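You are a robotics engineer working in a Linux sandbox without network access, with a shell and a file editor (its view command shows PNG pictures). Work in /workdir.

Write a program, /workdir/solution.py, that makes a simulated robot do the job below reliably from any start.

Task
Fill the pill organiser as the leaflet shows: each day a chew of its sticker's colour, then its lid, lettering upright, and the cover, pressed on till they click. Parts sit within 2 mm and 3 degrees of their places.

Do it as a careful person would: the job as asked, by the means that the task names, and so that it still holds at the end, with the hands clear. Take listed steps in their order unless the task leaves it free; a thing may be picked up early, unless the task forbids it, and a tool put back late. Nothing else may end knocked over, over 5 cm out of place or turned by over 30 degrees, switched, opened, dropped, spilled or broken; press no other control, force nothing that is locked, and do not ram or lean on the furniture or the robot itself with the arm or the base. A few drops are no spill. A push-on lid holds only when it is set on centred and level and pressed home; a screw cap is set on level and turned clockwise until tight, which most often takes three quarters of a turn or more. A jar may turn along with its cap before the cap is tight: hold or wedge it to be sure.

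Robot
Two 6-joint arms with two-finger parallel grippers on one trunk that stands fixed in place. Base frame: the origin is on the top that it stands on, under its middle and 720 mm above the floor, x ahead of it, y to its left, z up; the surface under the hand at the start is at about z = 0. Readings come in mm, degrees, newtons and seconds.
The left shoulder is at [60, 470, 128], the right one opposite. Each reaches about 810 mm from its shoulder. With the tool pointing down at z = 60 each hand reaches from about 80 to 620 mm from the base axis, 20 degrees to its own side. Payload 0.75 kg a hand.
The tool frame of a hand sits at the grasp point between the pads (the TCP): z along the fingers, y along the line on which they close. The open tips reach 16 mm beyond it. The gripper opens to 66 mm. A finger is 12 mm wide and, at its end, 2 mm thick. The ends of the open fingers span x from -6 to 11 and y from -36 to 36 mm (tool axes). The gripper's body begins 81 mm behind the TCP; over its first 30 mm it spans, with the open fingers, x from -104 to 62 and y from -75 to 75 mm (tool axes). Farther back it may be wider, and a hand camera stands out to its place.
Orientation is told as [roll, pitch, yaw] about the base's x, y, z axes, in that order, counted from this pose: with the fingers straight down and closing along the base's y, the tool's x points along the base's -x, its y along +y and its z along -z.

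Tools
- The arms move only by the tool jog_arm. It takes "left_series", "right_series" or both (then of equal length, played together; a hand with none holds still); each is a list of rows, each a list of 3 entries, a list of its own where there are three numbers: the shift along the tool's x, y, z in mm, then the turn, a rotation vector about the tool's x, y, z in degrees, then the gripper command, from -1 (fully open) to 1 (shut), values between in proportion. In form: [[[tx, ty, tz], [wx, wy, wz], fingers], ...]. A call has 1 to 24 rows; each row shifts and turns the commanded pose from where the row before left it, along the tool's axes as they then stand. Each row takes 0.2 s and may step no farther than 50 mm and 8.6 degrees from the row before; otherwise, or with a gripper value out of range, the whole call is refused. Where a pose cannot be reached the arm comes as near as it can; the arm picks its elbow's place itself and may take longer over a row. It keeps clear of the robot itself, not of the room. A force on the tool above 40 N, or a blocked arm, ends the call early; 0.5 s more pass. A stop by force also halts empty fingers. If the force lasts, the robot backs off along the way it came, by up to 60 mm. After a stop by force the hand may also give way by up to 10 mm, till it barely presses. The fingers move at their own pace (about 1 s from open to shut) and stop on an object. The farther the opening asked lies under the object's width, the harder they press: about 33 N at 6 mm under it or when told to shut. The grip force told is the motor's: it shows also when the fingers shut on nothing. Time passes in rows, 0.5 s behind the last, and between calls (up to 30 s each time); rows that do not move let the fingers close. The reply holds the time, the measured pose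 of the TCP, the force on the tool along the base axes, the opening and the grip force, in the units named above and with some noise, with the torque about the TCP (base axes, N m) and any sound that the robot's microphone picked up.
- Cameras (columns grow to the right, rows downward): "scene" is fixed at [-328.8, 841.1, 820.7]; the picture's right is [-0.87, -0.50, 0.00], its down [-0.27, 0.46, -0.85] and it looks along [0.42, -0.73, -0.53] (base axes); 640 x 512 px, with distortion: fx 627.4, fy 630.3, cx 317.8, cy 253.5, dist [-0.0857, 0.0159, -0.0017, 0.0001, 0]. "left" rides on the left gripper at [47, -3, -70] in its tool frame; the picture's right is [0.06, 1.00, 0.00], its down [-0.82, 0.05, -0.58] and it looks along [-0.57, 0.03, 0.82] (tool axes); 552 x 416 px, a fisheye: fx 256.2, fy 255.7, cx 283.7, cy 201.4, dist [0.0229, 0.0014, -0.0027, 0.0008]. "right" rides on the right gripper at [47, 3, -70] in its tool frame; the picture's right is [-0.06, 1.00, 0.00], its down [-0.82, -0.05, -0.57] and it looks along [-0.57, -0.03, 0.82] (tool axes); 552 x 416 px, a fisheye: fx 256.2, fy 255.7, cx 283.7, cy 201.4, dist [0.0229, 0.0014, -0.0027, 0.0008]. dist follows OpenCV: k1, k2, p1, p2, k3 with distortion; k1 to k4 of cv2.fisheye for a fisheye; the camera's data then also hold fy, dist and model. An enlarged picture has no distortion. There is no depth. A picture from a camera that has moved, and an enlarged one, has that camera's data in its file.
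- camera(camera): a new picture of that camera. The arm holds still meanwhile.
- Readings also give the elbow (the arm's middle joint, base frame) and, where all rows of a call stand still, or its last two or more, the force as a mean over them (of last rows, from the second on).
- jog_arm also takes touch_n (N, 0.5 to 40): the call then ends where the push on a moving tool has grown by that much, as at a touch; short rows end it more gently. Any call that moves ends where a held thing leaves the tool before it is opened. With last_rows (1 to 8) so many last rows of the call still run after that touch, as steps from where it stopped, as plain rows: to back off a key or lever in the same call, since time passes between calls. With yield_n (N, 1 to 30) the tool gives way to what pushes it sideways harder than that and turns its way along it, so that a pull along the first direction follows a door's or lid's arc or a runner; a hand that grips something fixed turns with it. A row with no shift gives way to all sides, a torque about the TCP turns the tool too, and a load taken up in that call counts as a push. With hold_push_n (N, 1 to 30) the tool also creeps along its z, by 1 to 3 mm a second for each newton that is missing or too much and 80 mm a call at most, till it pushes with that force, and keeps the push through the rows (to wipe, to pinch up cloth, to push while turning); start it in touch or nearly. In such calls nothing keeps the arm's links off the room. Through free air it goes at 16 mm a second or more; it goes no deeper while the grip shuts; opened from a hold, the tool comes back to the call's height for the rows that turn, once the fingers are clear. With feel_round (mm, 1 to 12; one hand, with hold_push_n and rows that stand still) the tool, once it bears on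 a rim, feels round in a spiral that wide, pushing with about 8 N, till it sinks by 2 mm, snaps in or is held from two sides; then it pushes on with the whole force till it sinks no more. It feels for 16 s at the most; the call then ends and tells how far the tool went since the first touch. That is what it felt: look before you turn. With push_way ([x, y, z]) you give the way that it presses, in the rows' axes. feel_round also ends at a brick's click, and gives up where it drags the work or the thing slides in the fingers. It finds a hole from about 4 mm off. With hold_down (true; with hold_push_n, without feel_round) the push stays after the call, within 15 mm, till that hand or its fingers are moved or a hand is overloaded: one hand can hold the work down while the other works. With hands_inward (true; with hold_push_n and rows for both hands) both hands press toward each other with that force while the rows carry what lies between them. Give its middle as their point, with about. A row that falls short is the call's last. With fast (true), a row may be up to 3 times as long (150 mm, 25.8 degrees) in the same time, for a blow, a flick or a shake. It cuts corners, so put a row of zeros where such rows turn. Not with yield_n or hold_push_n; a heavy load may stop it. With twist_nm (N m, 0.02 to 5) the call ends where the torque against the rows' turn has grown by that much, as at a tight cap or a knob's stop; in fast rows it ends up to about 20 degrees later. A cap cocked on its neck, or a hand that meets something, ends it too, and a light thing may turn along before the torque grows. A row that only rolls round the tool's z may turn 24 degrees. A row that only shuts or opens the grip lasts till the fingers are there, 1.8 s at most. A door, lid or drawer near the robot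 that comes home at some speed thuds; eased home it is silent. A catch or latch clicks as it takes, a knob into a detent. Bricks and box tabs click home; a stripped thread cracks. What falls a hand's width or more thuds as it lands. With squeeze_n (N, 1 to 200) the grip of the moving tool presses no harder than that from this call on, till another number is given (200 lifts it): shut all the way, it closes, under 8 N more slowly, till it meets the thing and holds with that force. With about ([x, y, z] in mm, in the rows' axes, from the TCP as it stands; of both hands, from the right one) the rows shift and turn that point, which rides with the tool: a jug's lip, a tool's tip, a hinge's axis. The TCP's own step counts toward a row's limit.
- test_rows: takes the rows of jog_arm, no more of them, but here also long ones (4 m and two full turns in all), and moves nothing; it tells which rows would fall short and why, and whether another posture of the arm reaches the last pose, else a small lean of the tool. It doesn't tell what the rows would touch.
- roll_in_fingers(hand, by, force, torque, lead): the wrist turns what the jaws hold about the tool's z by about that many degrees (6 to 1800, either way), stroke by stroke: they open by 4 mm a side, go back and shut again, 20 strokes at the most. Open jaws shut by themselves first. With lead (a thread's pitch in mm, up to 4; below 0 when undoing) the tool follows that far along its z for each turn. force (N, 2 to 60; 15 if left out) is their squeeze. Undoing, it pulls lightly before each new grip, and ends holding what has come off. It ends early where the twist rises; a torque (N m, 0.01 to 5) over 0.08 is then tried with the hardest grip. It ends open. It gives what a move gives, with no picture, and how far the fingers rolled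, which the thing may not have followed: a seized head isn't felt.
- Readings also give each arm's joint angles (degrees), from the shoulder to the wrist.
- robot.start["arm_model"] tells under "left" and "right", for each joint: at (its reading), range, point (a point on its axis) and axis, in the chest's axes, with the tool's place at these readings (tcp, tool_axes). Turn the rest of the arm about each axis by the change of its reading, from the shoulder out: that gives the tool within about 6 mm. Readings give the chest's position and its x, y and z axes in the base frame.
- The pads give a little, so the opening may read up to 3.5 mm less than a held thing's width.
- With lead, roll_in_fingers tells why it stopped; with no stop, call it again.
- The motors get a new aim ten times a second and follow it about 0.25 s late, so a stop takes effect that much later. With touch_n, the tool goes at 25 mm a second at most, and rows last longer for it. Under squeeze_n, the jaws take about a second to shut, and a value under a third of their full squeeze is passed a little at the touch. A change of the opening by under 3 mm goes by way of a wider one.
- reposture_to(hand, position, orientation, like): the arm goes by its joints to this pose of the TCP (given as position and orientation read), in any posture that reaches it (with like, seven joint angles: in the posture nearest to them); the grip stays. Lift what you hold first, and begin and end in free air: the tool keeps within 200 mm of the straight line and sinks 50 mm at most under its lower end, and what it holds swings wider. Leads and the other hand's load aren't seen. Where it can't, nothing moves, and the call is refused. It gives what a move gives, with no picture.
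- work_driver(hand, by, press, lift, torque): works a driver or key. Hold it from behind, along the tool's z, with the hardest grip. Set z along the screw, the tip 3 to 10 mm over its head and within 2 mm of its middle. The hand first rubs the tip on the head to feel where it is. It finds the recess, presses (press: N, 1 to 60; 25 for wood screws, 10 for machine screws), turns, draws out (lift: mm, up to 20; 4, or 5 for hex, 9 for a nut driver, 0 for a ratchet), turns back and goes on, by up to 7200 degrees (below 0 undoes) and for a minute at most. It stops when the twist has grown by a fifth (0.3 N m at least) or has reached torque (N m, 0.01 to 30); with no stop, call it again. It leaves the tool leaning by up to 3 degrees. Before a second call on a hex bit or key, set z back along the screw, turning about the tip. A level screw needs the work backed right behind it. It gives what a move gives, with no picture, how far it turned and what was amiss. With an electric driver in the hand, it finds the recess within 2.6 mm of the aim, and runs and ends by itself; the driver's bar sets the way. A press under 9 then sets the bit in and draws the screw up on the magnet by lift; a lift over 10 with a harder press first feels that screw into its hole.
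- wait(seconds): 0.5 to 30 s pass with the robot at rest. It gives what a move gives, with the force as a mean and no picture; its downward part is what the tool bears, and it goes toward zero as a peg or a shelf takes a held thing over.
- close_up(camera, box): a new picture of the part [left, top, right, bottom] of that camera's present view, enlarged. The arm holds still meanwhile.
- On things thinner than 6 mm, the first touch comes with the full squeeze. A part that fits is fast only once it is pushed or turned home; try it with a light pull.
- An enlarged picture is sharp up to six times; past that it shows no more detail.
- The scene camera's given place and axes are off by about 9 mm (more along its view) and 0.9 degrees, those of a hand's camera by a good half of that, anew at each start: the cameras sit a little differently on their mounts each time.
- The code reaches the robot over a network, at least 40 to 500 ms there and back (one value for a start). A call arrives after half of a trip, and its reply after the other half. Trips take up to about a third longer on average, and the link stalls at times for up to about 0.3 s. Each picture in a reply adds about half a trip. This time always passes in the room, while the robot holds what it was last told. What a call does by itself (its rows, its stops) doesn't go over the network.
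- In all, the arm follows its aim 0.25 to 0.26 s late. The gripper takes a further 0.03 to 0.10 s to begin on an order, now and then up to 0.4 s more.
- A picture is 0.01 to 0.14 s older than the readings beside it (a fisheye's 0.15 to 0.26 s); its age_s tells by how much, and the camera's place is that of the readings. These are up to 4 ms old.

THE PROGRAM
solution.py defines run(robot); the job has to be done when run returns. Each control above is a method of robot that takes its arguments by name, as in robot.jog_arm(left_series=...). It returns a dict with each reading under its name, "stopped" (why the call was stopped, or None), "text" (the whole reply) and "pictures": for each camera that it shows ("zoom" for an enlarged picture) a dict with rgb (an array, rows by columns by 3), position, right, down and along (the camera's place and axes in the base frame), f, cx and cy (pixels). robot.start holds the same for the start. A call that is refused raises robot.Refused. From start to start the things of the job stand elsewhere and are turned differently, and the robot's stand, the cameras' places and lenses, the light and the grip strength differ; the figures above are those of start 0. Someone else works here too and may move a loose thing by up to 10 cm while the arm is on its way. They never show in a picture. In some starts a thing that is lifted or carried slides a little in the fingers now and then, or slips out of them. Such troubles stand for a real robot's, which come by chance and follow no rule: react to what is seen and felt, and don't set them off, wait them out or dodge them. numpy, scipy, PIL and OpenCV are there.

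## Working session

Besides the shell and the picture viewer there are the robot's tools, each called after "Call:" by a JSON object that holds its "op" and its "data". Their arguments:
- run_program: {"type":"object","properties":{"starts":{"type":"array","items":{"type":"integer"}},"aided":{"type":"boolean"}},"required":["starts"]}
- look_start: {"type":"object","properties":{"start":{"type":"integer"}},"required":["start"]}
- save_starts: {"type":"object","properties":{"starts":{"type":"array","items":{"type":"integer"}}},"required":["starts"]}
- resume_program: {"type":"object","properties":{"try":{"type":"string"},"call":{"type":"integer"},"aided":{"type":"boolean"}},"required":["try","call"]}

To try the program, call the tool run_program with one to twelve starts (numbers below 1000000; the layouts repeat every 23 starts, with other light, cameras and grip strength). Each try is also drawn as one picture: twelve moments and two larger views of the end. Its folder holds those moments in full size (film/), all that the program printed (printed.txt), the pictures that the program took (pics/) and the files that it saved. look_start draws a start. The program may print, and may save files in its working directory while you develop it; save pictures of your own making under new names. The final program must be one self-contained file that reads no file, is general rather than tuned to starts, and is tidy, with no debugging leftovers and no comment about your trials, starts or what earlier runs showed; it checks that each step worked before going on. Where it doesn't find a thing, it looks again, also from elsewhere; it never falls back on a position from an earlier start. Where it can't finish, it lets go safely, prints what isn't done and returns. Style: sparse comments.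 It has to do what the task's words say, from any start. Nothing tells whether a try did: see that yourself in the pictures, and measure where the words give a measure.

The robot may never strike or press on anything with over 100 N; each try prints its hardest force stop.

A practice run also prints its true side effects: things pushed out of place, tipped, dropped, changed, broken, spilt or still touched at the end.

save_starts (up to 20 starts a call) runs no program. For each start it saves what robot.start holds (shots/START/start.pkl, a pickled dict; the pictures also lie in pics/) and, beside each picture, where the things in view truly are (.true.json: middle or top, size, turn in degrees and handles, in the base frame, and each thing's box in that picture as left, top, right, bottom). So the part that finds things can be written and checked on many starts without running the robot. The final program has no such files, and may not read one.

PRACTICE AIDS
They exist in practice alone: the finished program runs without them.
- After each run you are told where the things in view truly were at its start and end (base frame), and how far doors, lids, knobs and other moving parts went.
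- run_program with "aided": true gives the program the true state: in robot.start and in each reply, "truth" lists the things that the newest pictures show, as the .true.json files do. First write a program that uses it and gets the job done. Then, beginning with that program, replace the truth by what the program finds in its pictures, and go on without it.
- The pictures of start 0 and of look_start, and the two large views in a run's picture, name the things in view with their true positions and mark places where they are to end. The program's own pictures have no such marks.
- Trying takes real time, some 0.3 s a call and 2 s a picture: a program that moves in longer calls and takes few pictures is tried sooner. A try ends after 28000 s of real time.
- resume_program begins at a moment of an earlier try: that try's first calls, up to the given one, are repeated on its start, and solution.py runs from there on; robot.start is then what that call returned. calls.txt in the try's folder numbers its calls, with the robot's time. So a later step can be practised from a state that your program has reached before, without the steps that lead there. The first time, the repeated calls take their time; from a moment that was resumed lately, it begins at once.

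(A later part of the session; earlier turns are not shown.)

```bash
cd /workdir && cat src/40_arm.py src/50_world.py
```

```text
# ---------------------------------------------------------------- arms

JOINTS = [0, 1, 3, 4, 5, 6]
FRICTION = np.array([0.15, 0.65, 0.3, 0.17, 0.18, 0.22]) * DEG
JUDDER = np.array([0.04, 0.1, 0.12, 0.08, 0.1, 0.12]) * DEG
# What is learnt of an arm: joint offsets, sag of four joints, errors of the camera's mount and of the foot.
ARM_DOUBT = np.r_[np.array([1.2, 1.2, 1.5, 2, 2, 2]) * DEG, [0.002, 0.003, 0.01, 0.01],
                  spread(0.2, 0.4), spread(1.5, 0.15)]


class Arm:
    def __init__(self, robot, side):
        self.robot, self.side = robot, side
        start = robot.start
        model, chest = start["arm_model"][side], pose(start["chest position"], square_up(start["chest axes"]))
        self.zero = np.radians(model["at"])[JOINTS]
        self.limits = np.radians(model["range"])[JOINTS]
        self.points = apply(chest, model["point"])[JOINTS]
        self.axes = unit(np.array(model["axis"])[JOINTS] @ chest[:3, :3].T)
        self.tool = chest @ pose(model["tcp"], square_up(model["tool_axes"]))
        self.shoulder = self.points[1]
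        self.errors = np.zeros(len(ARM_DOUBT))
        self.lag, self.friction = np.zeros(6), FRICTION
        self.opening, self.white = 66.0, np.ones(3, np.float32)
        self.read(start)
        self.lens = Eye(start["pictures"][side])
        self.mount = self.mount_told = inv(self.chain(self.q)[0]) @ self.lens.place

    def find_fingers(self):
        """Corrects the camera's mount by where it sees the fingers."""
        fits = [Fit(self.lens, lambda _: finger_edges(self.gap), inv(self.mount) @ pose((0, 0, z)), spread(5, 0.2), 9, TIP)
                for z in (-8, 0, 8)]
        self.mount = inv(max(fits, key=lambda fit: fit.share).pose)
        eye = self.look(apply(self.hand, [(4, -45, 16), (4, 45, 16), (4, 0, -10)]))
        fit = Fit(eye, lambda _: finger_edges(self.gap), inv(self.mount), spread(2, 0.2), 2, TIP, blockers=eye.blockers[:0])
        if fit.share > 0.7:
            self.mount = inv(fit.pose)

    def chain(self, q):
        """The tool's pose for these joint angles, and each joint's axis and place."""
        R, t, axes, points = np.eye(3), np.zeros(3), [], []
        for axis, point, angle in zip(self.axes, self.points, q - self.zero):
            axes.append(R @ axis)
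            points.append(R @ point + t)
            r = turn(axis * angle)
            t, R = t + R @ (point - r @ point), R @ r
        return pose(t, R) @ self.tool, np.array(axes), np.array(points)

    def true(self, q, errors=None):
        """Where the hand really is when the joints read q."""
        errors = self.errors if errors is None else errors
        T, axes, points = self.chain(q)
        weights = [(2, 6, points[1:3].mean(0)), (3, 8, points[2:5:2].mean(0)), (5, 10, (points[4] + T[:3, 3]) / 2)]
        load = np.zeros(6)
        for joints, newtons, at in weights:
            arm = at - points[:joints]
            load[:joints] += newtons / 1000 * (arm[:, 0] * axes[:joints, 1] - arm[:, 1] * axes[:joints, 0])
        return step(errors[16:]) @ self.chain(q + errors[:6] + np.r_[0, errors[6:10], 0] * load)[0]

    def jacobian(self, q, point):
        _, axes, points = self.chain(q)
        return np.vstack([np.cross(axes, point - points).T, axes.T])

    def solve(self, target, q, model=None):
        """Joint readings near q that put the hand at the target, or None."""
        q = np.array(q)
        for _ in range(25):
            T = (model or self.true)(q)
            miss = np.r_[target[:3, 3] - T[:3, 3], unstep(target @ inv(T))[3:]]
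            if np.abs(miss * [1, 1, 1, 200, 200, 200]).max() < 0.02:
                return q
            change = np.linalg.solve(self.jacobian(q, T[:3, 3]) + 1e-9 * np.eye(6), miss)
            q += change * min(1, 0.35 / np.abs(change).max())
            q[2] = max(q[2], 0.01)
        return None

    def posture(self, target, elbow=12 * DEG):
        """The elbow-up posture for a pose, or None where it is out of reach."""
        wrist = apply(target, (0, 0, -200)) - self.shoulder
        if np.linalg.norm(wrist) > 625:
            return None
        bend = 2 * np.arccos(min(np.linalg.norm(wrist) / 606, 0.97))
        rise = np.arctan2(wrist[2], np.hypot(*wrist[:2]))
        swing = np.arctan2(wrist[1], wrist[0]) * np.sign(self.axes[0, 2])
        q = np.array([swing, 79 * DEG - rise - bend / 2, bend, 0, np.pi / 2 + rise - bend / 2, 0])
        rest = inv(self.chain(q)[0]) @ target
        q[5] = heading(rest) * np.sign(self.axes[5] @ self.tool[:3, 2])
        q = self.solve(target, q)
        if q is None:
            return None
        q[5] = wrap(q[5])
        inside = (q > self.limits[:, 0] + 4 * DEG).all() and (q < self.limits[:, 1] - 4 * DEG).all()
        return q if inside and q[2] > elbow and abs(q[3]) < 80 * DEG else None

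    def read(self, reply):
        name = self.side + "_"
        told = pose(reply[name + "position"],
                    Rotation.from_euler("xyz", reply[name + "orientation"], degrees=True).as_matrix() @ DOWN)
        self.q = self.refined(told, np.radians(reply[name + "joint angles"])[JOINTS])
        self.gap, self.clicked = reply[name + "finger_gap"], "snap" in str(reply.get("heard"))

    def refined(self, told, q):
        """Joint angles made finer by the told pose, which has more digits."""
        T = self.chain(q)[0]
        weight = 1 / spread(0.07, 0.04)
        J = self.jacobian(q, T[:3, 3]) * weight[:, None]
        miss = np.r_[told[:3, 3] - T[:3, 3], unstep(told @ inv(T))[3:]] * weight
        return q + np.linalg.solve(J.T @ J + np.eye(6) / (0.3 * DEG) ** 2, J.T @ miss)

    @property
    def hand(self):
        return self.true(self.q)

    def camera(self, q=None, errors=None):
        errors = self.errors if errors is None else errors
        slant = pose(TIP) @ step(errors[10:16]) @ pose(-TIP)
        return self.true(self.q if q is None else q, errors) @ slant @ self.mount

    def rows(self, commands):
        poses = [self.chain(q)[0] for q in [self.q + self.lag] + commands]
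        steps = [unstep(inv(a) @ b) for a, b in zip(poses, poses[1:])]
        return [[v[:3].tolist(), np.degrees(v[3:]).tolist(), 1 - self.opening / 33] for v in steps]

    def jog(self, rows, **options):
        reply = self.robot.jog_arm(**{self.side + "_series": rows}, **options)
        self.read(reply)
        return reply

    def follow(self, path, **options):
        """Plays joint angles; each joint is led by its friction in the way it goes."""
        for first in range(0, len(path), 24):
            start, last, lead, commands = self.q, self.q, self.lag, []
            for q in path[first:first + 24]:
                going = np.abs(q - last) > 0.015 * DEG
                lead, last = np.where(going, np.sign(q - last) * self.friction, lead), np.where(going, q, last)
                commands.append(last + lead)
            flipped = (lead * self.lag < -0.8 * self.friction ** 2) & (np.abs(last - start) < 2 * DEG)
            reply = self.jog(self.rows(commands), **options)
            if reply["stopped"]:
                self.lag = np.zeros(6)
                return reply
            short = np.clip((last - self.q) * np.sign(lead), -0.3 * DEG, 0.3 * DEG)
            slid = (self.q - start) * np.sign(lead) > 0.1 * DEG
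            lag = commands[-1] - self.q
            if len(path) == 1:
                self.friction = np.clip(self.friction + 0.15 * short * flipped, 0.4 * FRICTION, 1.6 * FRICTION)
            self.lag = np.where(slid, np.sign(lead) * self.friction, np.clip(lag, -self.friction, self.friction))
        return reply

    def straight(self, q, target, stride):
        start = self.true(q)
        swing = unstep(inv(start) @ target)[3:]
        count = int(max(np.linalg.norm(target[:3, 3] - start[:3, 3]) / stride, np.linalg.norm(swing) / (6 * DEG))) + 1
        path = []
        for share in np.arange(1, count + 1) / count:
            q = self.solve(pose(start[:3, 3] + share * (target[:3, 3] - start[:3, 3]),
                                start[:3, :3] @ turn(swing * share)), q)
            if q is None:
                raise Trouble(f"the {self.side} arm does not reach")
            path.append(q)
        return path

    def sweep(self, q, goal):
        """A way by the joints, in strides that the rows allow."""
        poses = [self.chain(q + (goal - q) * s)[0] for s in np.linspace(0, 1, 9)]
        steps = np.array([unstep(inv(a) @ b) for a, b in zip(poses, poses[1:])])
        count = int(8 * max(np.linalg.norm(steps[:, :3], axis=1).max() / 36,
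                            np.linalg.norm(steps[:, 3:], axis=1).max() / (7.2 * DEG))) + 1
        return [q + (goal - q) * k / count for k in range(1, count + 1)]

    def run(self, path, ease=True):
        if ease:
            before = path[-2] if len(path) > 1 else self.q
            path = path[:-1] + [before + (path[-1] - before) * share for share in (0.6, 0.87, 0.97, 1)]
        reply = self.follow(path)
        if reply["stopped"]:
            raise Trouble(f"the {self.side} arm was stopped: {reply['stopped']}")

    def move(self, target, stride=20):
        self.run(self.straight(self.q, target, stride))

    def route(self, q, target, height):
        """Up to the tips' travelling height, across, and down to the target."""
        goal = self.posture(target, 4 * DEG)
        if goal is None:
            raise Trouble(f"the {self.side} arm does not reach")
        start, end = self.ascent(q, height), self.ascent(goal, height)
        return start[1:] + [self.ascent(q, height)[-1] for q in self.sweep(start[-1], end[-1])], end[-2::-1]

    def ascent(self, q, height):
        """Rises; at full stretch the hand also draws in toward the shoulder."""
        path = [q]
        while (lack := height - apply(T := self.true(path[-1]), TIP)[2]) > 1:
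            inward = unit(np.r_[(self.shoulder - T[:3, 3])[:2], 0])
            for pull in (0, 6, 12, 20):
                q = self.solve(pose(inward * pull + (0, 0, min(lack, 24))) @ T, path[-1])
                if q is not None and q[2] > min(14 * DEG, path[-1][2] - DEG) and abs(q[2] - path[-1][2]) < 15 * DEG:
                    break
            else:
                break
            path.append(q)
        return path

    def travel(self, target, height, descend=True):
        across, down = self.route(self.q, target, height)
        self.run(across + down * descend)

    def rise(self, height):
        if path := self.ascent(self.q, height)[1:]:
            self.run(path)

    def passes(self, path):
        """Whether the robot keeps clear of itself along the way."""
        rows = self.rows(path[::-(len(path) // 24 + 1)][::-1])
        return "short" not in self.robot.test_rows(**{self.side + "_series": rows})["text"]

    def settle(self, target, point=TIP, within=0.5, slack=(0.5, 22, 35), tries=8):
        """Nudges the fewest joints that bring the point of the hand to its place in the target pose.

        slack weighs an error in height, a radian of tilt and a radian of yaw against a mm sideways.
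        """
        weight = np.r_[1, 1, slack[0], slack[1], slack[1], slack[2]]
        for k in range(tries + 1):
            hand = self.hand
            at = apply(hand, point)
            miss = np.r_[apply(target, point) - at, unstep(target @ inv(hand))[3:]] * weight
            if np.linalg.norm(miss) < within or k == tries:
                return np.linalg.norm(miss)
            J, choices = self.jacobian(self.q, at) * weight[:, None], []
            for used in list(itertools.product((0, 1), repeat=6))[1:]:
                part = J * used
                change = np.linalg.solve(part.T @ part + 3 ** 2 * np.eye(6), part.T @ miss)
                judder = JUDDER * np.where(change * self.lag > 0, 0.7, 1.2) * np.linalg.norm(part, axis=0)
                choices.append((np.sum((miss - J @ change) ** 2) + np.sum(judder ** 2), change))
            change = min(choices, key=lambda choice: choice[0])[1]
            reach = np.abs(J @ change / weight * [1, 1, 1, 250, 250, 250]).max()
            self.run([self.q + change * min(0.9, 15 / reach)], False)

    def fingers(self, opening, squeeze=None):
        """Works the fingers, with each joint's aim set where friction holds it best."""
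        rows = self.rows([self.q])
        self.opening, self.lag = float(np.clip(opening, 0, 66)), np.zeros(6)
        options = {} if squeeze is None else {"squeeze_n": squeeze}
        return self.jog(rows + self.rows([self.q, self.q]), **options)

    def press(self, force, **options):
        """Pushes straight down."""
        down = -self.hand[2, :3]
        self.jog(self.rows([self.q + self.lag] * 3), hold_push_n=force, push_way=down.tolist(), **options)
        self.lag = np.zeros(6)

    def look(self, points=None):
        """A picture from the hand's camera, enlarged to the given points if there are any."""
        if points is None:
            eye = Eye(self.robot.camera(camera=self.side)["pictures"][self.side])
        else:
            at = self.lens.project(apply(inv(self.camera()), points))
            low, high = np.maximum(at.min(0), (60, 0)), np.minimum(at.max(0), self.lens.size - (60, 0))
            half = np.clip((high - low).max() / 2, 45, 150)
            middle = np.clip((low + high) / 2, half, self.lens.size - half)
            box = [int(v) for v in np.r_[middle - half, middle + half]]
            eye = Eye(self.robot.close_up(camera=self.side, box=box)["pictures"]["zoom"])
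        eye.rgb /= self.white
        eye.arm = self
        eye.q = self.q = self.refined(eye.place @ inv(self.mount_told), self.q)
        eye.place = self.camera()
        eye.blockers = carried(inv(eye.place) @ self.hand, finger_solids(self.gap), 0.7)
        return eye


# ---------------------------------------------------------------- self-calibration

class Reckoning:
    """Learns both arms' errors and the organiser's place from things seen standing on the table."""

    def __init__(self, arms, organiser):
        self.arms, self.sightings = arms, []
        self.first = np.r_[np.zeros(2 * len(ARM_DOUBT)), organiser[:2, 3], heading(organiser)]
        self.prior = np.diag(1 / np.r_[ARM_DOUBT, ARM_DOUBT, 40, 40, 10 * DEG] ** 2)
        self.state, self.info, self.pull = self.first, self.prior, np.zeros(len(self.first))
        self.solve()

    def own(self, arm):
        return self.arms.index(arm) * len(ARM_DOUBT) + np.arange(len(ARM_DOUBT))

    def solve(self):
        self.cov = np.linalg.inv(self.info)
        self.state = self.first + self.cov @ self.pull
        self.organiser = flat(*self.state[-3:-1], 0, self.state[-1])
        for arm in self.arms:
            arm.errors = self.state[self.own(arm)]

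    def linear(self, arm, q, seen, pivot, loose):
        """How far the sighting is off its place, and how that changes with the state."""
        def miss(state):
            found = arm.camera(q, state[self.own(arm)]) @ seen
            place = flat(*found[:2, 3], 0, heading(found)) if loose else flat(*state[-3:-1], 0, state[-1])
            return unstep(pose(-pivot) @ inv(place) @ found @ pose(pivot))
        now, slope = miss(self.state), np.zeros((6, len(self.state)))
        for k in [*self.own(arm), -3, -2, -1]:
            slope[:, k] = (miss(self.state + 1e-5 * np.eye(len(self.state))[k]) - now) / 1e-5
        return now, slope

    def learn(self, arm, q, fit, loose=False):
        noise = 2.5 * np.linalg.inv(fit.info + np.diag(1 / spread(50, 50) ** 2)) + np.diag(spread(0.6, 0.18) ** 2)
        sighting = (arm, q, fit.pose, fit.pivot, loose), noise
        if self.add(*sighting, gate=5):
            self.sightings.append(sighting)
            self.solve()
            return True
        return False

    def add(self, sighting, noise, gate=np.inf):
        rows = slice(2, 5) if sighting[-1] else slice(0, 6)
        miss, slope = (a[rows] for a in self.linear(*sighting))
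        noise = noise[rows, rows]
        if miss @ np.linalg.solve(noise + slope @ self.cov @ slope.T, miss) > gate ** 2 * len(miss):
            return False
        weighted = np.linalg.solve(noise, slope).T
        self.info = self.info + weighted @ slope
        self.pull = self.pull + weighted @ (slope @ (self.state - self.first) - miss)
        return True

    def rework(self):
        self.info, self.pull = self.prior, 0 * self.pull
        for sighting in self.sightings:
            self.add(*sighting)
        self.solve()

    def doubt(self, arm, q, place, pivot, loose=False):
        """The spread to expect of a thing's pose in the camera."""
        _, slope = self.linear(arm, q, inv(arm.camera(q)) @ place, np.array(pivot, float), loose)
        return np.sqrt(np.diag(slope @ self.cov @ slope.T) + spread(1.0, 0.3) ** 2)
```

```bash
cd /workdir && cat src/60_job.py
```

```text
# ---------------------------------------------------------------- the job

# Where a hand looks from: x, y, z, yaw, pitch.
OUTLOOKS = {"right": [(330, -100, 200, 0, 10), (400, -200, 250, 90, 10), (300, -120, 150, 160, 0), (200, -130, 250, 90, 15),
                      (150, -330, 270, 90, 10), (440, -400, 270, 0, 10), (250, -470, 270, 0, 10)],
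            "left": [(290, 20, 190, -10, 10), (370, 120, 240, -90, 10), (270, 10, 150, -160, 0), (170, 130, 260, -90, 15),
                     (200, 330, 270, -90, 10), (400, 280, 270, -20, 10)]}
SHIFTS = [(0, 0, 0, 0, 0), (-40, 40, 30, 35, 5), (30, 20, -20, -35, -5)]
TRAVEL, HOVER = 72, 65


def outlook(x, y, z, yaw, pitch):
    return flat(x, y, z, yaw * DEG) @ pose(axes=turn((0, pitch * DEG, 0)) @ DOWN)


def strain(arm, hand):
    """How awkward a pose is for the arm."""
    q, above = arm.posture(hand), arm.posture(raised(hand, 15), 6 * DEG)
    if q is None or above is None:
        return np.inf
    return max(0, 40 - q[2] / DEG) ** 2 / 300 + max(0, abs(q[5]) / DEG - 150) / 10


class Job:
    def __init__(self, robot):
        self.robot, self.arms = robot, [Arm(robot, side) for side in OUTLOOKS]
        self.arm, self.out = self.arms[0], set(self.arms)
        self.reckoning = self.table = self.held = None
        self.colours, self.lids_on, self.refused = [], [], set()
        self.steps = [(CHEW, day) for day in range(7)] + [(LID, day) for day in range(7)] + [(COVER, 3)]

    @property
    def organiser(self):
        return self.reckoning.organiser

    def park(self, arm):
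        arm.travel(outlook(300, 0.9 * arm.shoulder[1], 250, 0, 0), 130)
        self.out.discard(arm)

    def use(self, arm):
        for other in self.out - {arm}:
            self.park(other)
        self.arm, self.out = arm, {arm}

    # ------------------------------------------------------------ looking round

    def tour(self, shift=(0, 0, 0, 0, 0)):
        eyes = []
        for arm in self.arms:
            self.use(arm)
            for view in OUTLOOKS[arm.side]:
                target = outlook(*(view + np.multiply(shift, (1, np.sign(arm.shoulder[1]), 1, 1, 1))))
                if arm.posture(target) is not None:
                    arm.travel(target, 130)
                    eyes.append(arm.look())
        return eyes

    def survey(self):
        for arm in self.arms:
            arm.find_fingers()
        eyes = []
        for shift in SHIFTS:
            eyes += self.tour(shift)
            if found := first_sight(eyes):
                break
        else:
            raise Trouble("the organiser was not found")
        eye, fit = found
        self.reckoning = Reckoning(self.arms, eye.place @ fit.pose)
        self.table = Table(self.reckoning)
        eyes.sort(key=lambda other: (other is not eye, other.arm is not eye.arm))
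        near = [eye for eye in eyes if self.sight_organiser(eye)]
        self.reckoning.rework()
        for eye in eyes:
            eye.place = eye.arm.camera(eye.q)
            eye.blockers = np.vstack([eye.blockers, carried(inv(eye.place) @ self.organiser, ORGANISER, -0.5)])
        for arm in self.arms:
            arm.white = white_balance([eye for eye in near if eye.arm is arm], self.organiser)
        for eye in eyes:
            eye.rgb /= eye.arm.white
        self.colours = [sticker_colour(near, self.organiser, day) for day in range(7)]
        self.take_stock(eyes)

    def take_stock(self, eyes):
        for eye in eyes:
            self.table.note(eye)
        for cover in spot_cover(eyes, self.organiser):
            self.table.merge(cover)

    def sight_organiser(self, eye, guess=None, blockers=()):
        """The organiser's pose as this picture shows it, or None."""
        arm, pivot = eye.arm, np.array([0, 0, 20.0])
        doubt = self.reckoning.doubt(arm, eye.q, self.organiser, pivot)
        seen = inv(arm.camera(eye.q)) @ (self.organiser if guess is None else guess)
        lids = [carried(seen @ LID.seat(day), LID.solid, 1) for day in self.lids_on]
        options = {"pivot": pivot, "blockers": np.vstack([eye.blockers, *blockers, *lids])}
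        fit = Fit(eye, organiser_edges, seen, 2 * doubt, min(30, 3 * np.linalg.norm(doubt[:2])), **options)
        if doubt[1] > 6:
            fit = slide_along(eye, fit, 2 * doubt)
        if fit.share < 0.55 or fit.count < 60:
            return None
        if guess is None and not self.reckoning.learn(arm, eye.q, fit):
            return None
        eye.place = arm.camera(eye.q)
        return fit

    def measure(self, eye, part, place, sigma, reach, blockers=None):
        """Fits the part's outline, starting from where it is thought to be."""
        kind, (x, y) = part.kind, part.kind.half
        inside, seen = eye.colours(apply(place, patch((-0.8 * x, 0.8 * x), (-0.75 * y, 0.75 * y), kind.top, 15)))
        ring = apply(place, frame(-x - 12, x + 12, -y - 12, y + 12, kind.top / 2, 2)[:, :3])
        outside, around = eye.colours(ring)
        if seen.sum() < 20 or around.sum() < 8:
            raise Trouble(f"the {part} is out of view")
        inside, outside = inside[seen], outside[around]
        tint = eye.haze(inside, outside) if kind is COVER else eye.tint(vivid(inside), dull(outside))
        return Fit(eye, kind.edges, inv(eye.place) @ place, sigma, reach, kind.pivot, tint, blockers)

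    # ------------------------------------------------------------ planning

    def holds(self, part, places, lean, opening):
        """For each way of holding the part, the best of these places for it and what that costs."""
        kind, found = part.kind, []
        for hold in itertools.product(self.arms, (0, 180)[:1 + (kind.turns == 1)], (0, 8, -8, 15, -15, 22, -22, 30, -30)):
            arm, yaw, tilt = hold
            for place in places if abs(tilt) <= lean else ():
                hand = place @ kind.grasp(yaw, tilt)
                if (cost := strain(arm, hand)) < np.inf and self.mark(arm, hand) not in self.refused:
                    found.append((hold, place, cost + abs(tilt) / 25, apply(hand, hand_points(opening)) if opening else None))
        risks = self.table.risk(np.array([way[3] for way in found]), part) if opening and found else np.zeros(len(found))
        ways = [(hold, (cost + risk, place)) for (hold, place, cost, _), risk in zip(found, risks)]
        return dict(sorted(ways, key=lambda way: -way[1][0]))

    @staticmethod
    def mark(arm, hand):
        return arm.side, *np.round(hand[:3, 3] / 5), *np.round(hand[:3, 0] * 10)

    def plan(self, parts, seat):
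        """The part, its hold, and its poses where it lies and where it goes: its seat or a resting place."""
        kind = parts[0].kind
        gives = self.holds(parts[0], kind.alike(seat)[::max(1, kind.turns // 2)], kind.lean, 0)
        takes = {part: self.holds(part, kind.alike(part.place), 30, kind.opening) for part in parts}
        direct = [(cost + gives[hold][0] - part.place[1, 3] / 300, part, hold, place, gives[hold][1])
                  for part in parts for hold, (cost, place) in takes[part].items() if hold in gives]
        best = min(direct, key=lambda way: way[0], default=(np.inf,))
        easiest = min([(cost, k) for k, part in enumerate(parts) for cost, _ in takes[part].values()], default=None)
        if easiest is None or not gives:
            raise Trouble(f"the {parts[0]} is out of reach")
        if best[0] > easiest[0] + 4:
            part = parts[easiest[1]]
            best = min(best, self.relay(part, takes[part], gives), key=lambda way: way[0])
        if best[0] == np.inf:
            raise Trouble(f"the {parts[0]} cannot be brought within reach")
        return best[1:]

    def relay(self, part, takes, gives):
        """A place to put the part down, from which it can be taken to its seat."""
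        takes, gives = (sorted(ways.items(), key=lambda way: way[1][0])[:4] for ways in (takes, gives))
        best = (np.inf,)
        for rank, spot in enumerate(self.table.free_spots(part)):
            for yaw in np.arange(0, 360, 45) * DEG:
                rest = flat(*spot, yaw)
                there, onward = ([cost + strain(hold[0], rest @ part.kind.grasp(*hold[1:])) for hold, (cost, _) in ways]
                                 for ways in (takes, gives))
                hold, (_, place) = takes[np.argmin(there)]
                if (cost := 3 + rank / 5 + min(there) + min(onward)) < best[0]:
                    best = cost, part, hold, place, rest
        return best

    def clear_ways(self, arm, hands):
        """Tries the ways to these poses without moving, and marks the first that fails."""
        q = arm.q
        for hand in hands:
            across, down = arm.route(q, hand, TRAVEL)
            q = (across + down)[-1]
            if not arm.passes(across + down):
                self.refused.add(self.mark(arm, hand))
                return False
        return True

    # ------------------------------------------------------------ handling

    def locate(self, part, sigma, reach):
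        arm, kind = self.arm, part.kind
        eye = arm.look(None if kind is COVER else apply(part.place, corners(kind.half, kind.top, 16)))
        fit = self.measure(eye, part, part.place, sigma, reach)
        if fit.share < 0.55:
            raise Trouble(f"the {part} is not where it was")
        self.reckoning.learn(arm, eye.q, fit, loose=True)
        found = arm.camera() @ fit.pose
        part.place = pose(apply(found, kind.pivot), levelled(found)[:3, :3]) @ pose(-kind.pivot)

    def pick(self, part, grasp):
        """Grips the part; False where it has turned out to lie elsewhere."""
        arm, kind, planned = self.arm, part.kind, part.place
        arm.opening = kind.opening
        arm.travel(planned @ grasp, TRAVEL, descend=False)
        part.weight = min(part.weight, 0.3)
        self.table.note(arm.look())
        if kind is not COVER and part.weight <= 0.3:
            self.table.forget(part)
        if part not in self.table.parts or part.kind is not kind or np.greater(apart(part.place, planned), (10, 20 * DEG)).any():
            return False
        self.locate(part, spread((6, 6, 3), (1, 1, 6)), 9)
        arm.travel(raised(part.place @ grasp, kind.depth + 6), HOVER)
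        self.locate(part, spread((3, 3, 1.5), (0.6, 0.6, 3)), 4)
        arm.settle(raised(part.place @ grasp, kind.depth + 4), within=1.5)
        arm.move(raised(part.place @ grasp, 1))
        arm.settle(part.place @ grasp, within=0.7)
        hand = arm.hand
        arm.fingers(0, kind.squeeze)
        if not self.gripping(part):
            raise Trouble(f"the {part} was missed")
        x, _, z, _, pitch, _ = unstep(grasp @ inv(hand) @ part.place)
        part.grip, self.held = inv(grasp) @ step([x, 0, z, 0, pitch, 0]), part
        self.table.forget(part)
        return True

    def gripping(self, part):
        return self.arm.opening == 0 and -4.5 < self.arm.gap - part.kind.width < 2.5

    def carry(self, place, above):
        arm, part = self.arm, self.held
        arm.travel(raised(place, above) @ inv(part.grip), TRAVEL)
        if not self.gripping(part):
            raise Trouble(f"the {part} slipped out")

    def feel_grip(self, eye):
        """Sees how the part lies in the fingers."""
        arm, part = self.arm, self.held
        fit = self.measure(eye, part, arm.hand @ part.grip, spread((2, 0.8, 2), (1, 3, 1)), 4)
        if fit.share < 0.45 or not self.gripping(part):
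            raise Trouble(f"the {part} has shifted in the fingers")
        part.grip = inv(arm.hand) @ arm.camera() @ fit.pose
        return fit

    def sight(self, seat, organiser=None):
        """Compares the held part with the organiser in one picture; gives the organiser's pose."""
        arm, part = self.arm, self.held
        kind, near = part.kind, self.organiser if organiser is None else organiser
        view = np.vstack([apply(arm.hand @ part.grip, corners(kind.half, kind.top, 5)),
                          apply(near @ pose((0, seat[1, 3], 17)), corners((42, 54), 18))])
        eye = arm.look(None if kind is COVER else view)
        blockers = [] if kind is COVER else [carried(self.feel_grip(eye).pose, kind.solid, 1)]
        fit = self.sight_organiser(eye, organiser, blockers)
        if fit is None:
            raise Trouble("the organiser is not seen well enough")
        return eye.place @ fit.pose

    def steer(self, place, above, within):
        grip = self.held.grip
        slack = (0.5, 40, 90) if self.held.kind is COVER else (0.5, 15, 30)
        return self.arm.settle(raised(place, above) @ inv(grip), grip[:3, 3], within, slack)

    def align(self, seat, above, organiser, within):
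        """Brings the part over its seat till a picture finds it there."""
        arm, part = self.arm, self.held
        arm.move(raised(organiser @ seat, above + 1) @ inv(part.grip), 8)
        for _ in range(4):
            self.steer(organiser @ seat, above, 0.5)
            organiser = self.sight(seat, organiser)
            shift, twist = apart(arm.hand @ part.grip, organiser @ seat)
            if np.hypot(shift, twist * max(30, part.kind.half[0])) < within:
                break
        return organiser

    def let_go(self, opening):
        arm = self.arm
        arm.fingers(opening)
        self.held = None
        hand = arm.hand
        arm.follow(arm.straight(arm.q, raised(hand, 14), 3))
        arm.rise(HOVER)

    def put_down(self, place):
        arm, part = self.arm, self.held
        self.carry(place, 8)
        self.feel_grip(arm.look(apply(arm.hand @ part.grip, corners(part.kind.half, part.kind.top, 16))))
        self.steer(place, 0.3, 1.0)
        part.place, part.weight = flat(*(arm.hand @ part.grip)[:2, 3], 0, heading(arm.hand @ part.grip)), 1.0
        self.table.parts.append(part)
        self.let_go(part.kind.opening)

    def seat_chew(self, seat):
        self.carry(self.organiser @ seat, RIM - FLOOR + 6)
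        organiser = self.align(seat, RIM - FLOOR + 1, self.sight(seat), 2.0)
        organiser = self.align(seat, 7, organiser, 1.5)
        self.align(seat, 1, organiser, 1.0)
        self.let_go(CHEW.width + 3.5)

    def snap_on(self, seat, clearance, force):
        arm, part = self.arm, self.held
        if part.kind is COVER:
            arm.move(raised(arm.hand, 12))
            self.feel_grip(arm.look())
        self.carry(self.organiser @ seat, clearance + 7)
        organiser = self.sight(seat)
        for _ in range(3):
            organiser = self.align(seat, clearance + 1.5, organiser, 1.0)
            arm.follow(arm.straight(arm.q, raised(organiser @ seat, 1.5) @ inv(part.grip), 3))
            if not arm.clicked:
                arm.press(force, feel_round=3)
            if arm.clicked:
                return self.let_go(part.kind.opening)
        raise Trouble(f"the {part} did not click")

    def inspect(self, part, seat, day):
        """How far the part sits from its seat."""
        arm, kind = self.arm, part.kind
        eye = arm.look(apply(self.organiser @ pose((0, seat[1, 3], 17)), corners((42, 54), 18)))
        found = self.sight_organiser(eye, self.organiser)
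        if found is None or kind is COVER:
            return None
        walls = [carried(found.pose, cell_walls(day), 0.3)] if kind is CHEW else []
        fit = self.measure(eye, part, eye.place @ found.pose @ seat, spread((3, 3, 0.7), (0.5, 0.5, 6)), 5,
                           np.vstack([eye.blockers, *walls]))
        return inv(found.pose @ seat) @ fit.pose if fit.share > 0.45 else None

    # ------------------------------------------------------------ the steps

    def find(self, kind, name):
        for shift in SHIFTS:
            if parts := self.table.candidates(kind, name):
                return parts
            self.take_stock(self.tour(shift))
        raise Trouble(f"no {name} {kind.name} was found")

    def fill(self, kind, day):
        """One try at a step; True once the part is in its place."""
        name = {CHEW: self.colours[day], LID: DAYS[day], COVER: "clear"}[kind]
        part, (arm, yaw, tilt), part.place, goal = self.plan(self.find(kind, name), self.organiser @ kind.seat(day))
        grasp, seat = kind.grasp(yaw, tilt), inv(self.organiser) @ goal
        self.use(arm)
        if not self.clear_ways(arm, [part.place @ grasp, goal @ grasp]) or not self.pick(part, grasp):
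            return False
        if goal[2, 3] == 0:
            self.put_down(goal)
            return False
        if kind is CHEW:
            self.seat_chew(seat)
        elif kind is LID:
            self.snap_on(seat, PLUG, 15)
            self.lids_on.append(day)
        else:
            self.snap_on(seat, RIM - PLUG + LID_TOP - SHOULDER, 20)
        self.inspect(part, seat, day)
        return True

    def recover(self):
        arm, part = self.arm, self.held
        if part and self.gripping(part):
            spot = self.table.free_spots(part)[0]
            self.put_down(flat(*spot, heading(arm.hand @ part.grip)))
        else:
            self.let_go(max(arm.gap + 4, arm.opening))
            self.table.note(arm.look())

    def work(self):
        self.survey()
        while self.steps:
            for _ in range(12):
                try:
                    if self.fill(*self.steps[0]):
                        break
                except Trouble as trouble:
                    print(trouble)
                    self.recover()
            else:
                raise Trouble("too many tries")
            self.steps.pop(0)


def run(robot):
    job = Job(robot)
    try:
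        job.work()
    except (Trouble, robot.Refused) as trouble:
        print("Stopped:", trouble)
    for arm in list(job.out):
        job.park(arm)
```

```bash
cd /workdir && cat src/30_eye.py src/35_find.py src/55_table.py
```

```text
# ---------------------------------------------------------------- pictures

def sample(image, at):
    at = at.astype(np.float32)
    return cv2.remap(image, at[..., 0], at[..., 1], cv2.INTER_LINEAR, borderMode=cv2.BORDER_REPLICATE)


class Eye:
    """A picture with its lens, the camera's place and the solids that block its view."""

    def __init__(self, picture):
        self.rgb = cv2.GaussianBlur(picture["rgb"].astype(np.float32), (0, 0), 0.9)
        self.grey = self.rgb.mean(2)
        self.size = np.array(self.rgb.shape[1::-1])
        self.focal = np.array([picture["f"], picture.get("fy", picture["f"])])
        self.centre = np.array([picture["cx"], picture["cy"]]) - 0.5
        self.model, self.dist = picture.get("model"), picture.get("dist")
        self.place = pose(picture["position"], square_up([picture[k] for k in ("right", "down", "along")]))
        self.blockers = np.zeros((0, 6, 4))

    def project(self, X):
        k = self.dist
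        if self.model == "fisheye":
            r = np.hypot(X[..., 0], X[..., 1]) + 1e-9
            t = np.arctan2(r, X[..., 2])
            t = t * (1 + k[0] * t ** 2 + k[1] * t ** 4 + k[2] * t ** 6 + k[3] * t ** 8)
            return X[..., :2] * (t / r)[..., None] * self.focal + self.centre
        a = X[..., :2] / np.maximum(X[..., 2:], 1e-3)
        if self.model:
            r2 = np.minimum((a ** 2).sum(-1, keepdims=True), 1.5)
            a = a * (1 + k[0] * r2 + k[1] * r2 ** 2)
        return a * self.focal + self.centre

    def shows(self, X, margin=4):
        at = self.project(X)
        inside = (at > margin).all(-1) & (at < self.size - 1 - margin).all(-1)
        return inside & (X[..., 2] > 0.5 * np.linalg.norm(X, axis=-1))

    def colours(self, points):
        """The colours at these points of the room, and whether each is in view."""
        X = apply(inv(self.place), np.reshape(points, (-1, 3)))
        at = self.project(X)
        seen = self.shows(X)
        if self.model == "fisheye":
            seen &= np.hypot(*(at - self.centre).T) < 268
        seen[seen] = ~hidden(X[seen], np.zeros(3), self.blockers)
        shape = np.shape(points)[:-1]
        rgb = sample(self.rgb, at.reshape(-1, shape[-1], 2))
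        return rgb.reshape(*shape, 3), seen.reshape(shape)

    def tint(self, colour, ground):
        """How far each pixel leans from the ground's hue toward the colour, whatever the shade."""
        ground = unit(np.asarray(ground, float))
        way = unit(colour - (colour @ ground) * ground)
        lean = self.rgb @ way / (np.linalg.norm(self.rgb, axis=2) + 12)
        return (150 * lean / (unit(colour) @ way) + 40).clip(0, 255).astype(np.float32)

    def haze(self, inside, outside):
        """The mix of colours that best tells the one set of samples from the other."""
        inside, outside = np.log(inside + 10), np.log(outside + 10)
        step_in = np.median(inside, 0) - np.median(outside, 0)
        way = np.linalg.solve(np.cov(inside.T) + np.cov(outside.T) + 0.03 ** 2 * np.eye(3), step_in)
        level = (np.log(cv2.GaussianBlur(self.rgb, (0, 0), 0.8) + 10) - np.median(outside, 0)) @ way
        return (110 * level / (step_in @ way + 1e-9) + 60).clip(0, 255).astype(np.float32)


class Fit:
    """Moves a shape till its edges lie on those of a picture. Poses are in the camera's frame."""

    def __init__(self, eye, shape, guess, sigma, reach, pivot=(0, 0, 0), tint=None, blockers=None):
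        self.eye, self.shape, self.pivot, self.tint = eye, shape, np.array(pivot, float), tint
        self.blockers = eye.blockers if blockers is None else blockers
        self.pose, self.info, self.share, self.count, self.score = guess, np.zeros((6, 6)), 0.0, 0, 0
        self.scale = eye.focal[0] / np.linalg.norm(apply(guess, pivot))
        prior, v, about = np.diag(1 / np.square(sigma)), np.zeros(6), pose(pivot)
        first = int(np.clip(reach * self.scale, 4, 60))
        for stage, span in enumerate([first] + [s for s in (16, 8) if s < 0.7 * first] + [5, 3, 3]):
            edges, seen, normal, weight, shift = self.search(span, stage == 0)
            if (weight > 0).sum() < 8:
                return
            width = max(0.5, 0.15 * span)
            for k in range(6):
                miss, slope = self.misses(edges, seen, normal)
                odd = (miss - shift) / (2 * width) if k == 0 else miss / width
                w = weight / (1 + odd ** 2) ** 2
                self.info = (slope.T * w) @ slope
                v = v + np.linalg.solve(self.info + prior, slope.T @ (w * miss) - prior @ v)
                self.pose = guess @ about @ step(v) @ inv(about)
        self.edges, self.agree = edges, (weight > 0) & (np.abs(miss) < max(1.0, 0.25 * self.scale))
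        self.count, self.share = int(self.agree.sum()), np.average(self.agree, weights=edges[:, 10])
        self.score = (self.agree - 0.4) @ edges[:, 10]

    def misses(self, edges, seen, normal):
        X = apply(self.pose, edges[:, :3])
        at = self.eye.project(X)
        pull = np.stack([((self.eye.project(X + 0.01 * axis) - at) * normal).sum(1) * 100
                         for axis in self.pose[:3, :3].T], 1)
        return ((seen - at) * normal).sum(1), np.c_[pull, np.cross(edges[:, :3] - self.pivot, pull)]

    def search(self, span, coarse):
        eye, R = self.eye, self.pose[:3, :3]
        edges = self.shape(inv(self.pose)[:3, 3])
        X = apply(self.pose, edges[:, :3])
        keep = eye.shows(X) & ~hidden(X, np.zeros(3), self.blockers)
        edges, X = edges[keep], X[keep]
        if len(edges) < 8:
            return edges, None, None, np.zeros(0), None
        at = eye.project(X)
        along = unit(eye.project(X + 0.1 * edges[:, 3:6] @ R.T) - at)
        normal = along[:, ::-1] * [1, -1]
        normal *= np.sign(((eye.project(X + 0.1 * edges[:, 6:9] @ R.T) - at) * normal).sum(1) + 1e-12)[:, None]
        offsets = np.arange(-span - 1, span + 1.1, 0.5)
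        across, tinted = at[:, None] + offsets[:, None] * normal[:, None], edges[:, 11] == TINT

        def profile(image):
            return np.mean([sample(image, across + a * along[:, None]) for a in (-1.5, 0, 1.5)], 0)

        level = np.where(tinted[:, None], profile(self.tint), profile(eye.grey)) if tinted.any() else profile(eye.grey)
        rise = (level[:, 3:-1] - level[:, 1:-3]) * edges[:, 9:10]
        contrast = 4 * rise / (level[:, 4:] + level[:, :-4] + 20)
        if span <= 3 and tinted.any():
            # The tint tells which edge it is, but the step in plain colour tells better where it lies.
            rgb = profile(eye.rgb)[tinted]
            rise[tinted] = change = np.linalg.norm(rgb[:, 3:-1] - rgb[:, 1:-3], axis=2)
            contrast[tinted] = contrast[tinted].max(1, keepdims=True) * change / (change.max(1, keepdims=True) + 1e-6)
        score, offsets, rows = np.sqrt(contrast.clip(0, 0.4)), offsets[2:-2], np.arange(len(edges))
        shift, width = np.zeros(len(edges)), 0.7 * span
        if coarse:
            grid = np.stack(np.meshgrid(*[np.linspace(-span, span, min(2 * span + 1, 49))] * 2), -1).reshape(-1, 2)
            grid = grid[np.hypot(*grid.T) <= span]
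            column = np.rint(2 * (grid @ normal.T + span)).astype(int).clip(0, len(offsets) - 1)
            votes = ndimage.gaussian_filter1d(score, 1.5 + 0.1 * span, axis=1)[rows, column] @ edges[:, 10]
            shift, width = normal @ grid[votes.argmax()], 2.5 + 0.15 * span
        peak = (rise[:, 1:-1] >= rise[:, :-2]) & (rise[:, 1:-1] > rise[:, 2:]) & (contrast[:, 1:-1] > 0.03)
        merit = peak * score[:, 1:-1] * np.exp(-0.5 * ((offsets[1:-1] - shift[:, None]) / width) ** 2)
        best = merit.argmax(1) + 1
        a, b, c = (rise[rows, best + k] for k in (-1, 0, 1))
        found = offsets[best] + (0.25 * (a - c) / np.minimum(a - 2 * b + c, -1e-6)).clip(-0.5, 0.5)
        weight = (merit.max(1) > 0.02) * edges[:, 10] * (contrast[rows, best] / 0.15).clip(0, 1)
        return edges, at + found[:, None] * normal, normal, weight, shift


# ---------------------------------------------------------------- finding things

def chroma(rgb):
    """Hue as the angle and saturation as the length of a complex number."""
    r, g, b = np.moveaxis(rgb, -1, 0)
    return (r - (g + b) / 2 + 0.866j * (g - b)) / (np.max(rgb, axis=-1) + 10)


def vivid(rgb):
    """The typical colour of the more saturated half of the samples."""
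    saturation = np.abs(chroma(rgb))
    return np.median(rgb[saturation >= np.median(saturation)], 0)


def dull(rgb):
    saturation = np.abs(chroma(rgb))
    return np.median(rgb[saturation <= np.median(saturation)], 0)


def hue_name(hues, rgb, within=16):
    off = {name: abs(wrap(np.angle(chroma(rgb), deg=True) - hue, 360)) for name, hue in hues.items()}
    name = min(off, key=off.get)
    return name if off[name] < within else None


def plan_grid(centre, half, pitch, z):
    """Points of a level plane; rows run along x and columns along y."""
    half = np.broadcast_to(half, 2)
    x, y = (c + np.arange(-h, h + pitch / 2, pitch) for c, h in zip(centre, half))
    return np.stack(np.broadcast_arrays(x[:, None], y[None], float(z)), -1)


def footprint(points, place, half, margin=0.0):
    local = apply(inv(levelled(place)), points)
    return (np.abs(local[..., :2]) < np.add(half, margin)).all(-1)


def box_mean(image, weight, yaw, pitch, x, y):
    """For each place of a plan, the weighted mean over a box turned by yaw, and how much of it counted."""
    reach = int(np.hypot(np.abs(x).max(), np.abs(y).max()) / pitch + 1) * pitch
    local = apply(flat(0, 0, 0, -yaw), plan_grid((0, 0), reach, pitch, 0))
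    kernel = np.prod([((high - low + pitch) / 2 - np.abs(local[..., k] - (low + high) / 2)).clip(0, pitch)
                      for k, (low, high) in enumerate((x, y))], 0).astype(np.float32)
    total, share = (cv2.filter2D(a.astype(np.float32), -1, kernel / kernel.sum(), borderType=cv2.BORDER_CONSTANT)
                    for a in (image * weight, weight))
    return total / np.maximum(share, 1e-3), share


def peaks(scores, grid, yaws, count, apart):
    found, scores = [], np.array(scores)
    for _ in range(count):
        k, i, j = np.unravel_index(scores.argmax(), scores.shape)
        found.append((scores[k, i, j], flat(*grid[i, j, :2], 0, yaws[k])))
        scores[:, np.linalg.norm(grid - grid[i, j], axis=2) < apart] = -np.inf
    return found


def organiser_guesses(eye):
    """Places where a ladder of thin pale walls shows, both ways round."""
    grid = plan_grid(eye.place[:2, 3], 330, 2, RIM)
    rgb, seen = eye.colours(grid)
    light = np.log(rgb.min(2) + 10)
    ridge = (light - cv2.GaussianBlur(light, (0, 0), 2.5)).clip(-0.2, 0.2) * seen
    yaws, scores = np.arange(0, 180, 2) * DEG, []
    for yaw in yaws:
        x, y, _ = np.moveaxis(np.abs(apply(flat(0, 0, 0, -yaw), plan_grid((0, 0), 136, 2, 0))), -1, 0)
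        walls = ((np.abs(x - 22) < 2) + 2 * (np.abs(y % PITCH - PITCH / 2) < 2)) * (x < 24) * (y < 128)
        scores.append(cv2.filter2D(ridge, -1, walls.astype(np.float32), borderType=cv2.BORDER_CONSTANT))
    return [place @ flat(0, 0, 0, half_turn) @ pose((-CELL_X, 0, 0))
            for _, place in peaks(scores, grid, yaws, 3, 20) for half_turn in (0, np.pi)]


def slide_along(eye, fit, sigma):
    """The cells look alike, so the fit is tried a cell or two further each way."""
    return max((Fit(eye, organiser_edges, fit.pose @ pose((0, k * PITCH, 0)), sigma, 8, fit.pivot) for k in range(-2, 3)),
               key=lambda other: other.score)


def first_sight(eyes):
    """A picture that shows the whole organiser, and its fit."""
    for eye in eyes:
        fits = [Fit(eye, organiser_edges, inv(eye.place) @ guess, spread(12, 3), 8, (0, 0, 20)) for guess in organiser_guesses(eye)]
        fit = slide_along(eye, max(fits, key=lambda fit: fit.score), spread(12, 3))
        if fit.score > 330 and fit.share > 0.85:
            return eye, fit
    return None


def white_balance(eyes, organiser):
    """A camera's colour cast, from the organiser's white strip."""
    casts = []
    for eye in eyes:
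        rgb, seen = eye.colours(apply(organiser, patch((-38, -21), (-125, 125), 16, 30)))
        if seen.sum() > 100:
            rgb = rgb[seen]
            casts.append(unit(np.median(rgb[rgb.min(1) >= np.percentile(rgb.min(1), 60)], 0)))
    return np.median(casts, 0) * 3 ** 0.5 if casts else np.ones(3, np.float32)


def sticker_colour(eyes, organiser, day):
    votes = dict.fromkeys(CHEW.hues, 0)
    for eye in eyes:
        rgb, seen = eye.colours(apply(organiser, sticker(day) + patch((-2.5, 2.5), (-2.5, 2.5), 0, 5)))
        if seen.all():
            votes[hue_name(CHEW.hues, vivid(rgb), 180)] += abs(chroma(vivid(rgb))) * sharpness(eye, organiser @ pose(sticker(day)))
    return max(votes, key=votes.get)


def sharpness(eye, place):
    """How good a view the picture has of a place: 1 from 300 mm straight above."""
    ray = place[:3, 3] - eye.place[:3, 3]
    return (300 * ray[2] / (ray @ ray)) ** 2


def ground_chroma(eye):
    """The table's hue, taken from the ground below the camera."""
    rgb, seen = eye.colours(plan_grid(eye.place[:2, 3], 1.2 * eye.place[2, 3], eye.place[2, 3] / 25, 0))
    values = chroma(rgb[seen])
    near = np.abs(values[:, None] - values[None, ::5]) < 0.04
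    return values[near[:, (near.sum(0) * (np.abs(values[::5]) + 0.02).clip(0, 0.12)).argmax()]].mean()


def bare(rgb, ground):
    """Whether a colour is the table's, in sun or shade."""
    tone = chroma(rgb)
    lean = np.real((tone - ground) * np.exp(-2j * np.pi / 3))
    return (lean > -0.5 * np.real(ground * np.exp(-2j * np.pi / 3))) & (np.abs(tone - ground) < 0.17)


class Part:
    def __init__(self, kind, name, place, weight=1.0):
        self.kind, self.name, self.place, self.weight = kind, name, place, weight
        self.grip = None

    def __str__(self):
        return f"{self.name} {self.kind.name}"


def bar_side(eye, place):
    """The lid's pose with its white bar on the right side, and how plain that was."""
    ends = []
    for side in (1, -1):
        strips = apply(place, [patch((-6 * side, 6 * side), ((y - 0.7) * side, (y + 0.7) * side), LID_TOP, 4)
                               for y in np.arange(-22, -16, 0.75)])
        rgb, _ = eye.colours(strips)
        pale = (rgb.min(2) / (rgb.max(2) + 10)).mean(1)
        ends.append(pale[1:-1].max() - pale[-1])
    return place @ flat(0, 0, 0, np.pi * (ends[1] > ends[0])), abs(ends[0] - ends[1])


def spot_parts(eye):
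    """The chews and lids that a wide picture shows standing on the table."""
    height = eye.place[2, 3]
    pitch = np.clip(height / 220, 0.7, 1.5)
    grid = plan_grid(eye.place[:2, 3], 1.6 * height, pitch, 12)
    rgb, seen = eye.colours(grid)
    ground = ground_chroma(eye)
    strength, table = np.abs(chroma(rgb) - ground), bare(rgb, ground)
    labels, _ = ndimage.label(ndimage.binary_opening(ndimage.binary_fill_holes(seen & (strength > 0.19))))
    found = []
    for number, box in enumerate(ndimage.find_objects(labels), 1):
        box = tuple(slice(max(s.start - int(9 / pitch), 0), s.stop + int(9 / pitch)) for s in box)
        blob = labels[box] == number
        if not 120 < blob.sum() * pitch ** 2 < 3500 or not seen[box][ndimage.binary_dilation(blob)].all():
            continue
        away = ndimage.distance_transform_edt(~blob) * pitch
        ring = (away > 3) & (away < 9) & seen[box]
        core = blob & (strength[box] > 0.5 * np.percentile(strength[box][blob], 80))
        (x, y), size, angle = cv2.minAreaRect(grid[box][core][:, :2].astype(np.float32))
        slant = np.hypot(*((x, y) - eye.place[:2, 3])) / height
        for kind in (CHEW, LID):
            excess = np.sort(size) - 2 * kind.half
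            name = hue_name(kind.hues, vivid(rgb[box][core]))
            solid = ndimage.binary_fill_holes(core).sum() * pitch ** 2 > 0.55 * np.prod(size)
            if name and solid and ((excess > -6) & (excess < 5 + 11 * slant)).all() and table[box][ring].mean() > 0.35:
                place = flat(x, y, 0, (angle + 90 * (size[0] > size[1])) * DEG)
                place[:2, 3] += (place[:2, 3] - eye.place[:2, 3]) / height * (3 if kind is CHEW else 1)
                if kind is LID:
                    place = bar_side(eye, place)[0]
                found.append(Part(kind, name, place, table[box][ring].mean() * sharpness(eye, place)))
    return found


def spot_cover(eyes, taken):
    """The place where the table looks hazy over the cover's size, if there is one."""
    grid = plan_grid((300, 0), (400, 700), 4, COVER_TOP - 3)
    total, weight = np.zeros(grid.shape[:2]), np.zeros(grid.shape[:2])
    for eye in eyes:
        rgb, seen = eye.colours(grid)
        tone = chroma(rgb) - ground_chroma(eye)
        near = seen * (np.abs(tone) < 0.2) * (eye.place[2, 3] / np.linalg.norm(grid - eye.place[:3, 3], axis=2)) ** 4
        total += near * np.real(tone * np.exp(-1j * 265 * DEG)).clip(-0.1, 0.1)
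        weight += near
    counted = (weight > 0.1) & ~footprint(grid, taken, (47, 139), 8)
    haze, yaws, scores = total / (weight + 1e-6), np.arange(0, 180, 3) * DEG, []
    for yaw in yaws:
        steps = []
        for side in (1, -1):
            for inner, outer in [((sorted((6 * side, 24 * side)), y), (sorted((34 * side, 46 * side)), y))
                                 for y in ((-125, 0), (0, 125))] + [
                                (((-22, 22), sorted((100 * side, 126 * side))), ((-22, 22), sorted((139 * side, 160 * side))))]:
                (within, a), (beyond, b) = (box_mean(haze, counted, yaw, 4, *box) for box in (inner, outer))
                steps.append((within - beyond) * (3 * np.minimum(a, b)).clip(0, 1))
        scores.append(np.mean(steps, 0) + 2 * np.min(steps, 0))
    return [Part(COVER, "clear", place @ flat(0, 0, 0, np.pi / 2), 5 * score)
            for score, place in peaks(scores, grid, yaws, 1, 60) if score > 0.03]


# ---------------------------------------------------------------- the table

class Table:
    """The loose parts, and the room that pictures have shown to be empty."""

    def __init__(self, reckoning):
        self.reckoning, self.parts, self.views = reckoning, [], []

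    @property
    def built(self):
        tall = block(-16, 40, -132, 132, 0, SHOULDER + COVER_TOP)
        return carried(self.reckoning.organiser, np.vstack([ORGANISER[:1], tall]))

    def note(self, eye):
        ground = ground_chroma(eye)
        self.views.append((eye, ground))
        for part in [part for part in self.parts if part.kind is not COVER]:
            rgb, seen = eye.colours(apply(part.place, patch((-12, 12), (-12, 12), 10)))
            if seen.all() and bare(rgb, ground).mean() > 0.9 and sharpness(eye, part.place) > 0.3 * part.weight:
                self.parts.remove(part)
        for spot in spot_parts(eye):
            if not hidden(apply(spot.place, [spot.kind.pivot]), eye.place[:3, 3], self.built)[0]:
                self.merge(spot)

    def merge(self, spot):
        for part in self.parts:
            if np.linalg.norm((part.place - spot.place)[:2, 3]) < (200 if spot.kind is part.kind is COVER else 19):
                if spot.weight > 0.7 * part.weight:
                    part.kind, part.name, part.weight = spot.kind, spot.name, spot.weight
                    part.place = min(spot.kind.alike(spot.place), key=lambda place: apart(place, part.place)[1])
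                return
        self.parts.append(spot)

    def forget(self, part):
        self.parts = [other for other in self.parts if other is not part]

    def candidates(self, kind, name):
        found = [part for part in self.parts if part.kind is kind and part.name == name]
        best = max([part.weight for part in found], default=0)
        return [part for part in found if part.weight >= min(0.3, best)]

    def risk(self, points, without):
        """For each set of points, how near it comes to things and how much of it is in unseen room."""
        solids = np.vstack([self.built] + [carried(part.place, part.kind.solid) for part in self.parts if part is not without])
        every = points.reshape(-1, 3)
        gaps = (every @ solids[..., :3].transpose(0, 2, 1) - solids[:, None, :, 3]).max(2).min(0)
        gaps = np.minimum(gaps, every[:, 2]).reshape(points.shape[:2]).min(1)
        empty = np.zeros(points.shape[:2], bool)
        for eye, ground in self.views:
            rgb, seen = eye.colours(points)
            empty |= seen & bare(rgb, ground)
        return (6 - gaps).clip(0) ** 2 / 5 + 15 * (1 - empty.mean(1))

    def free_spots(self, part):
        """Clear places that both arms reach, the roomiest first."""
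        spots = plan_grid((220, 0), (140, 160), 20, 0).reshape(-1, 3)
        cost = sum(self.risk(spots[:, None] + patch((-size, size), (-size, size), 6, 7), part)
                   for size in part.kind.half.max() + np.array([12, 24, 40]))
        cost += np.linalg.norm(spots - (180, -20, 0), axis=1) / 80
        return spots[np.argsort(cost)[:6]]
```

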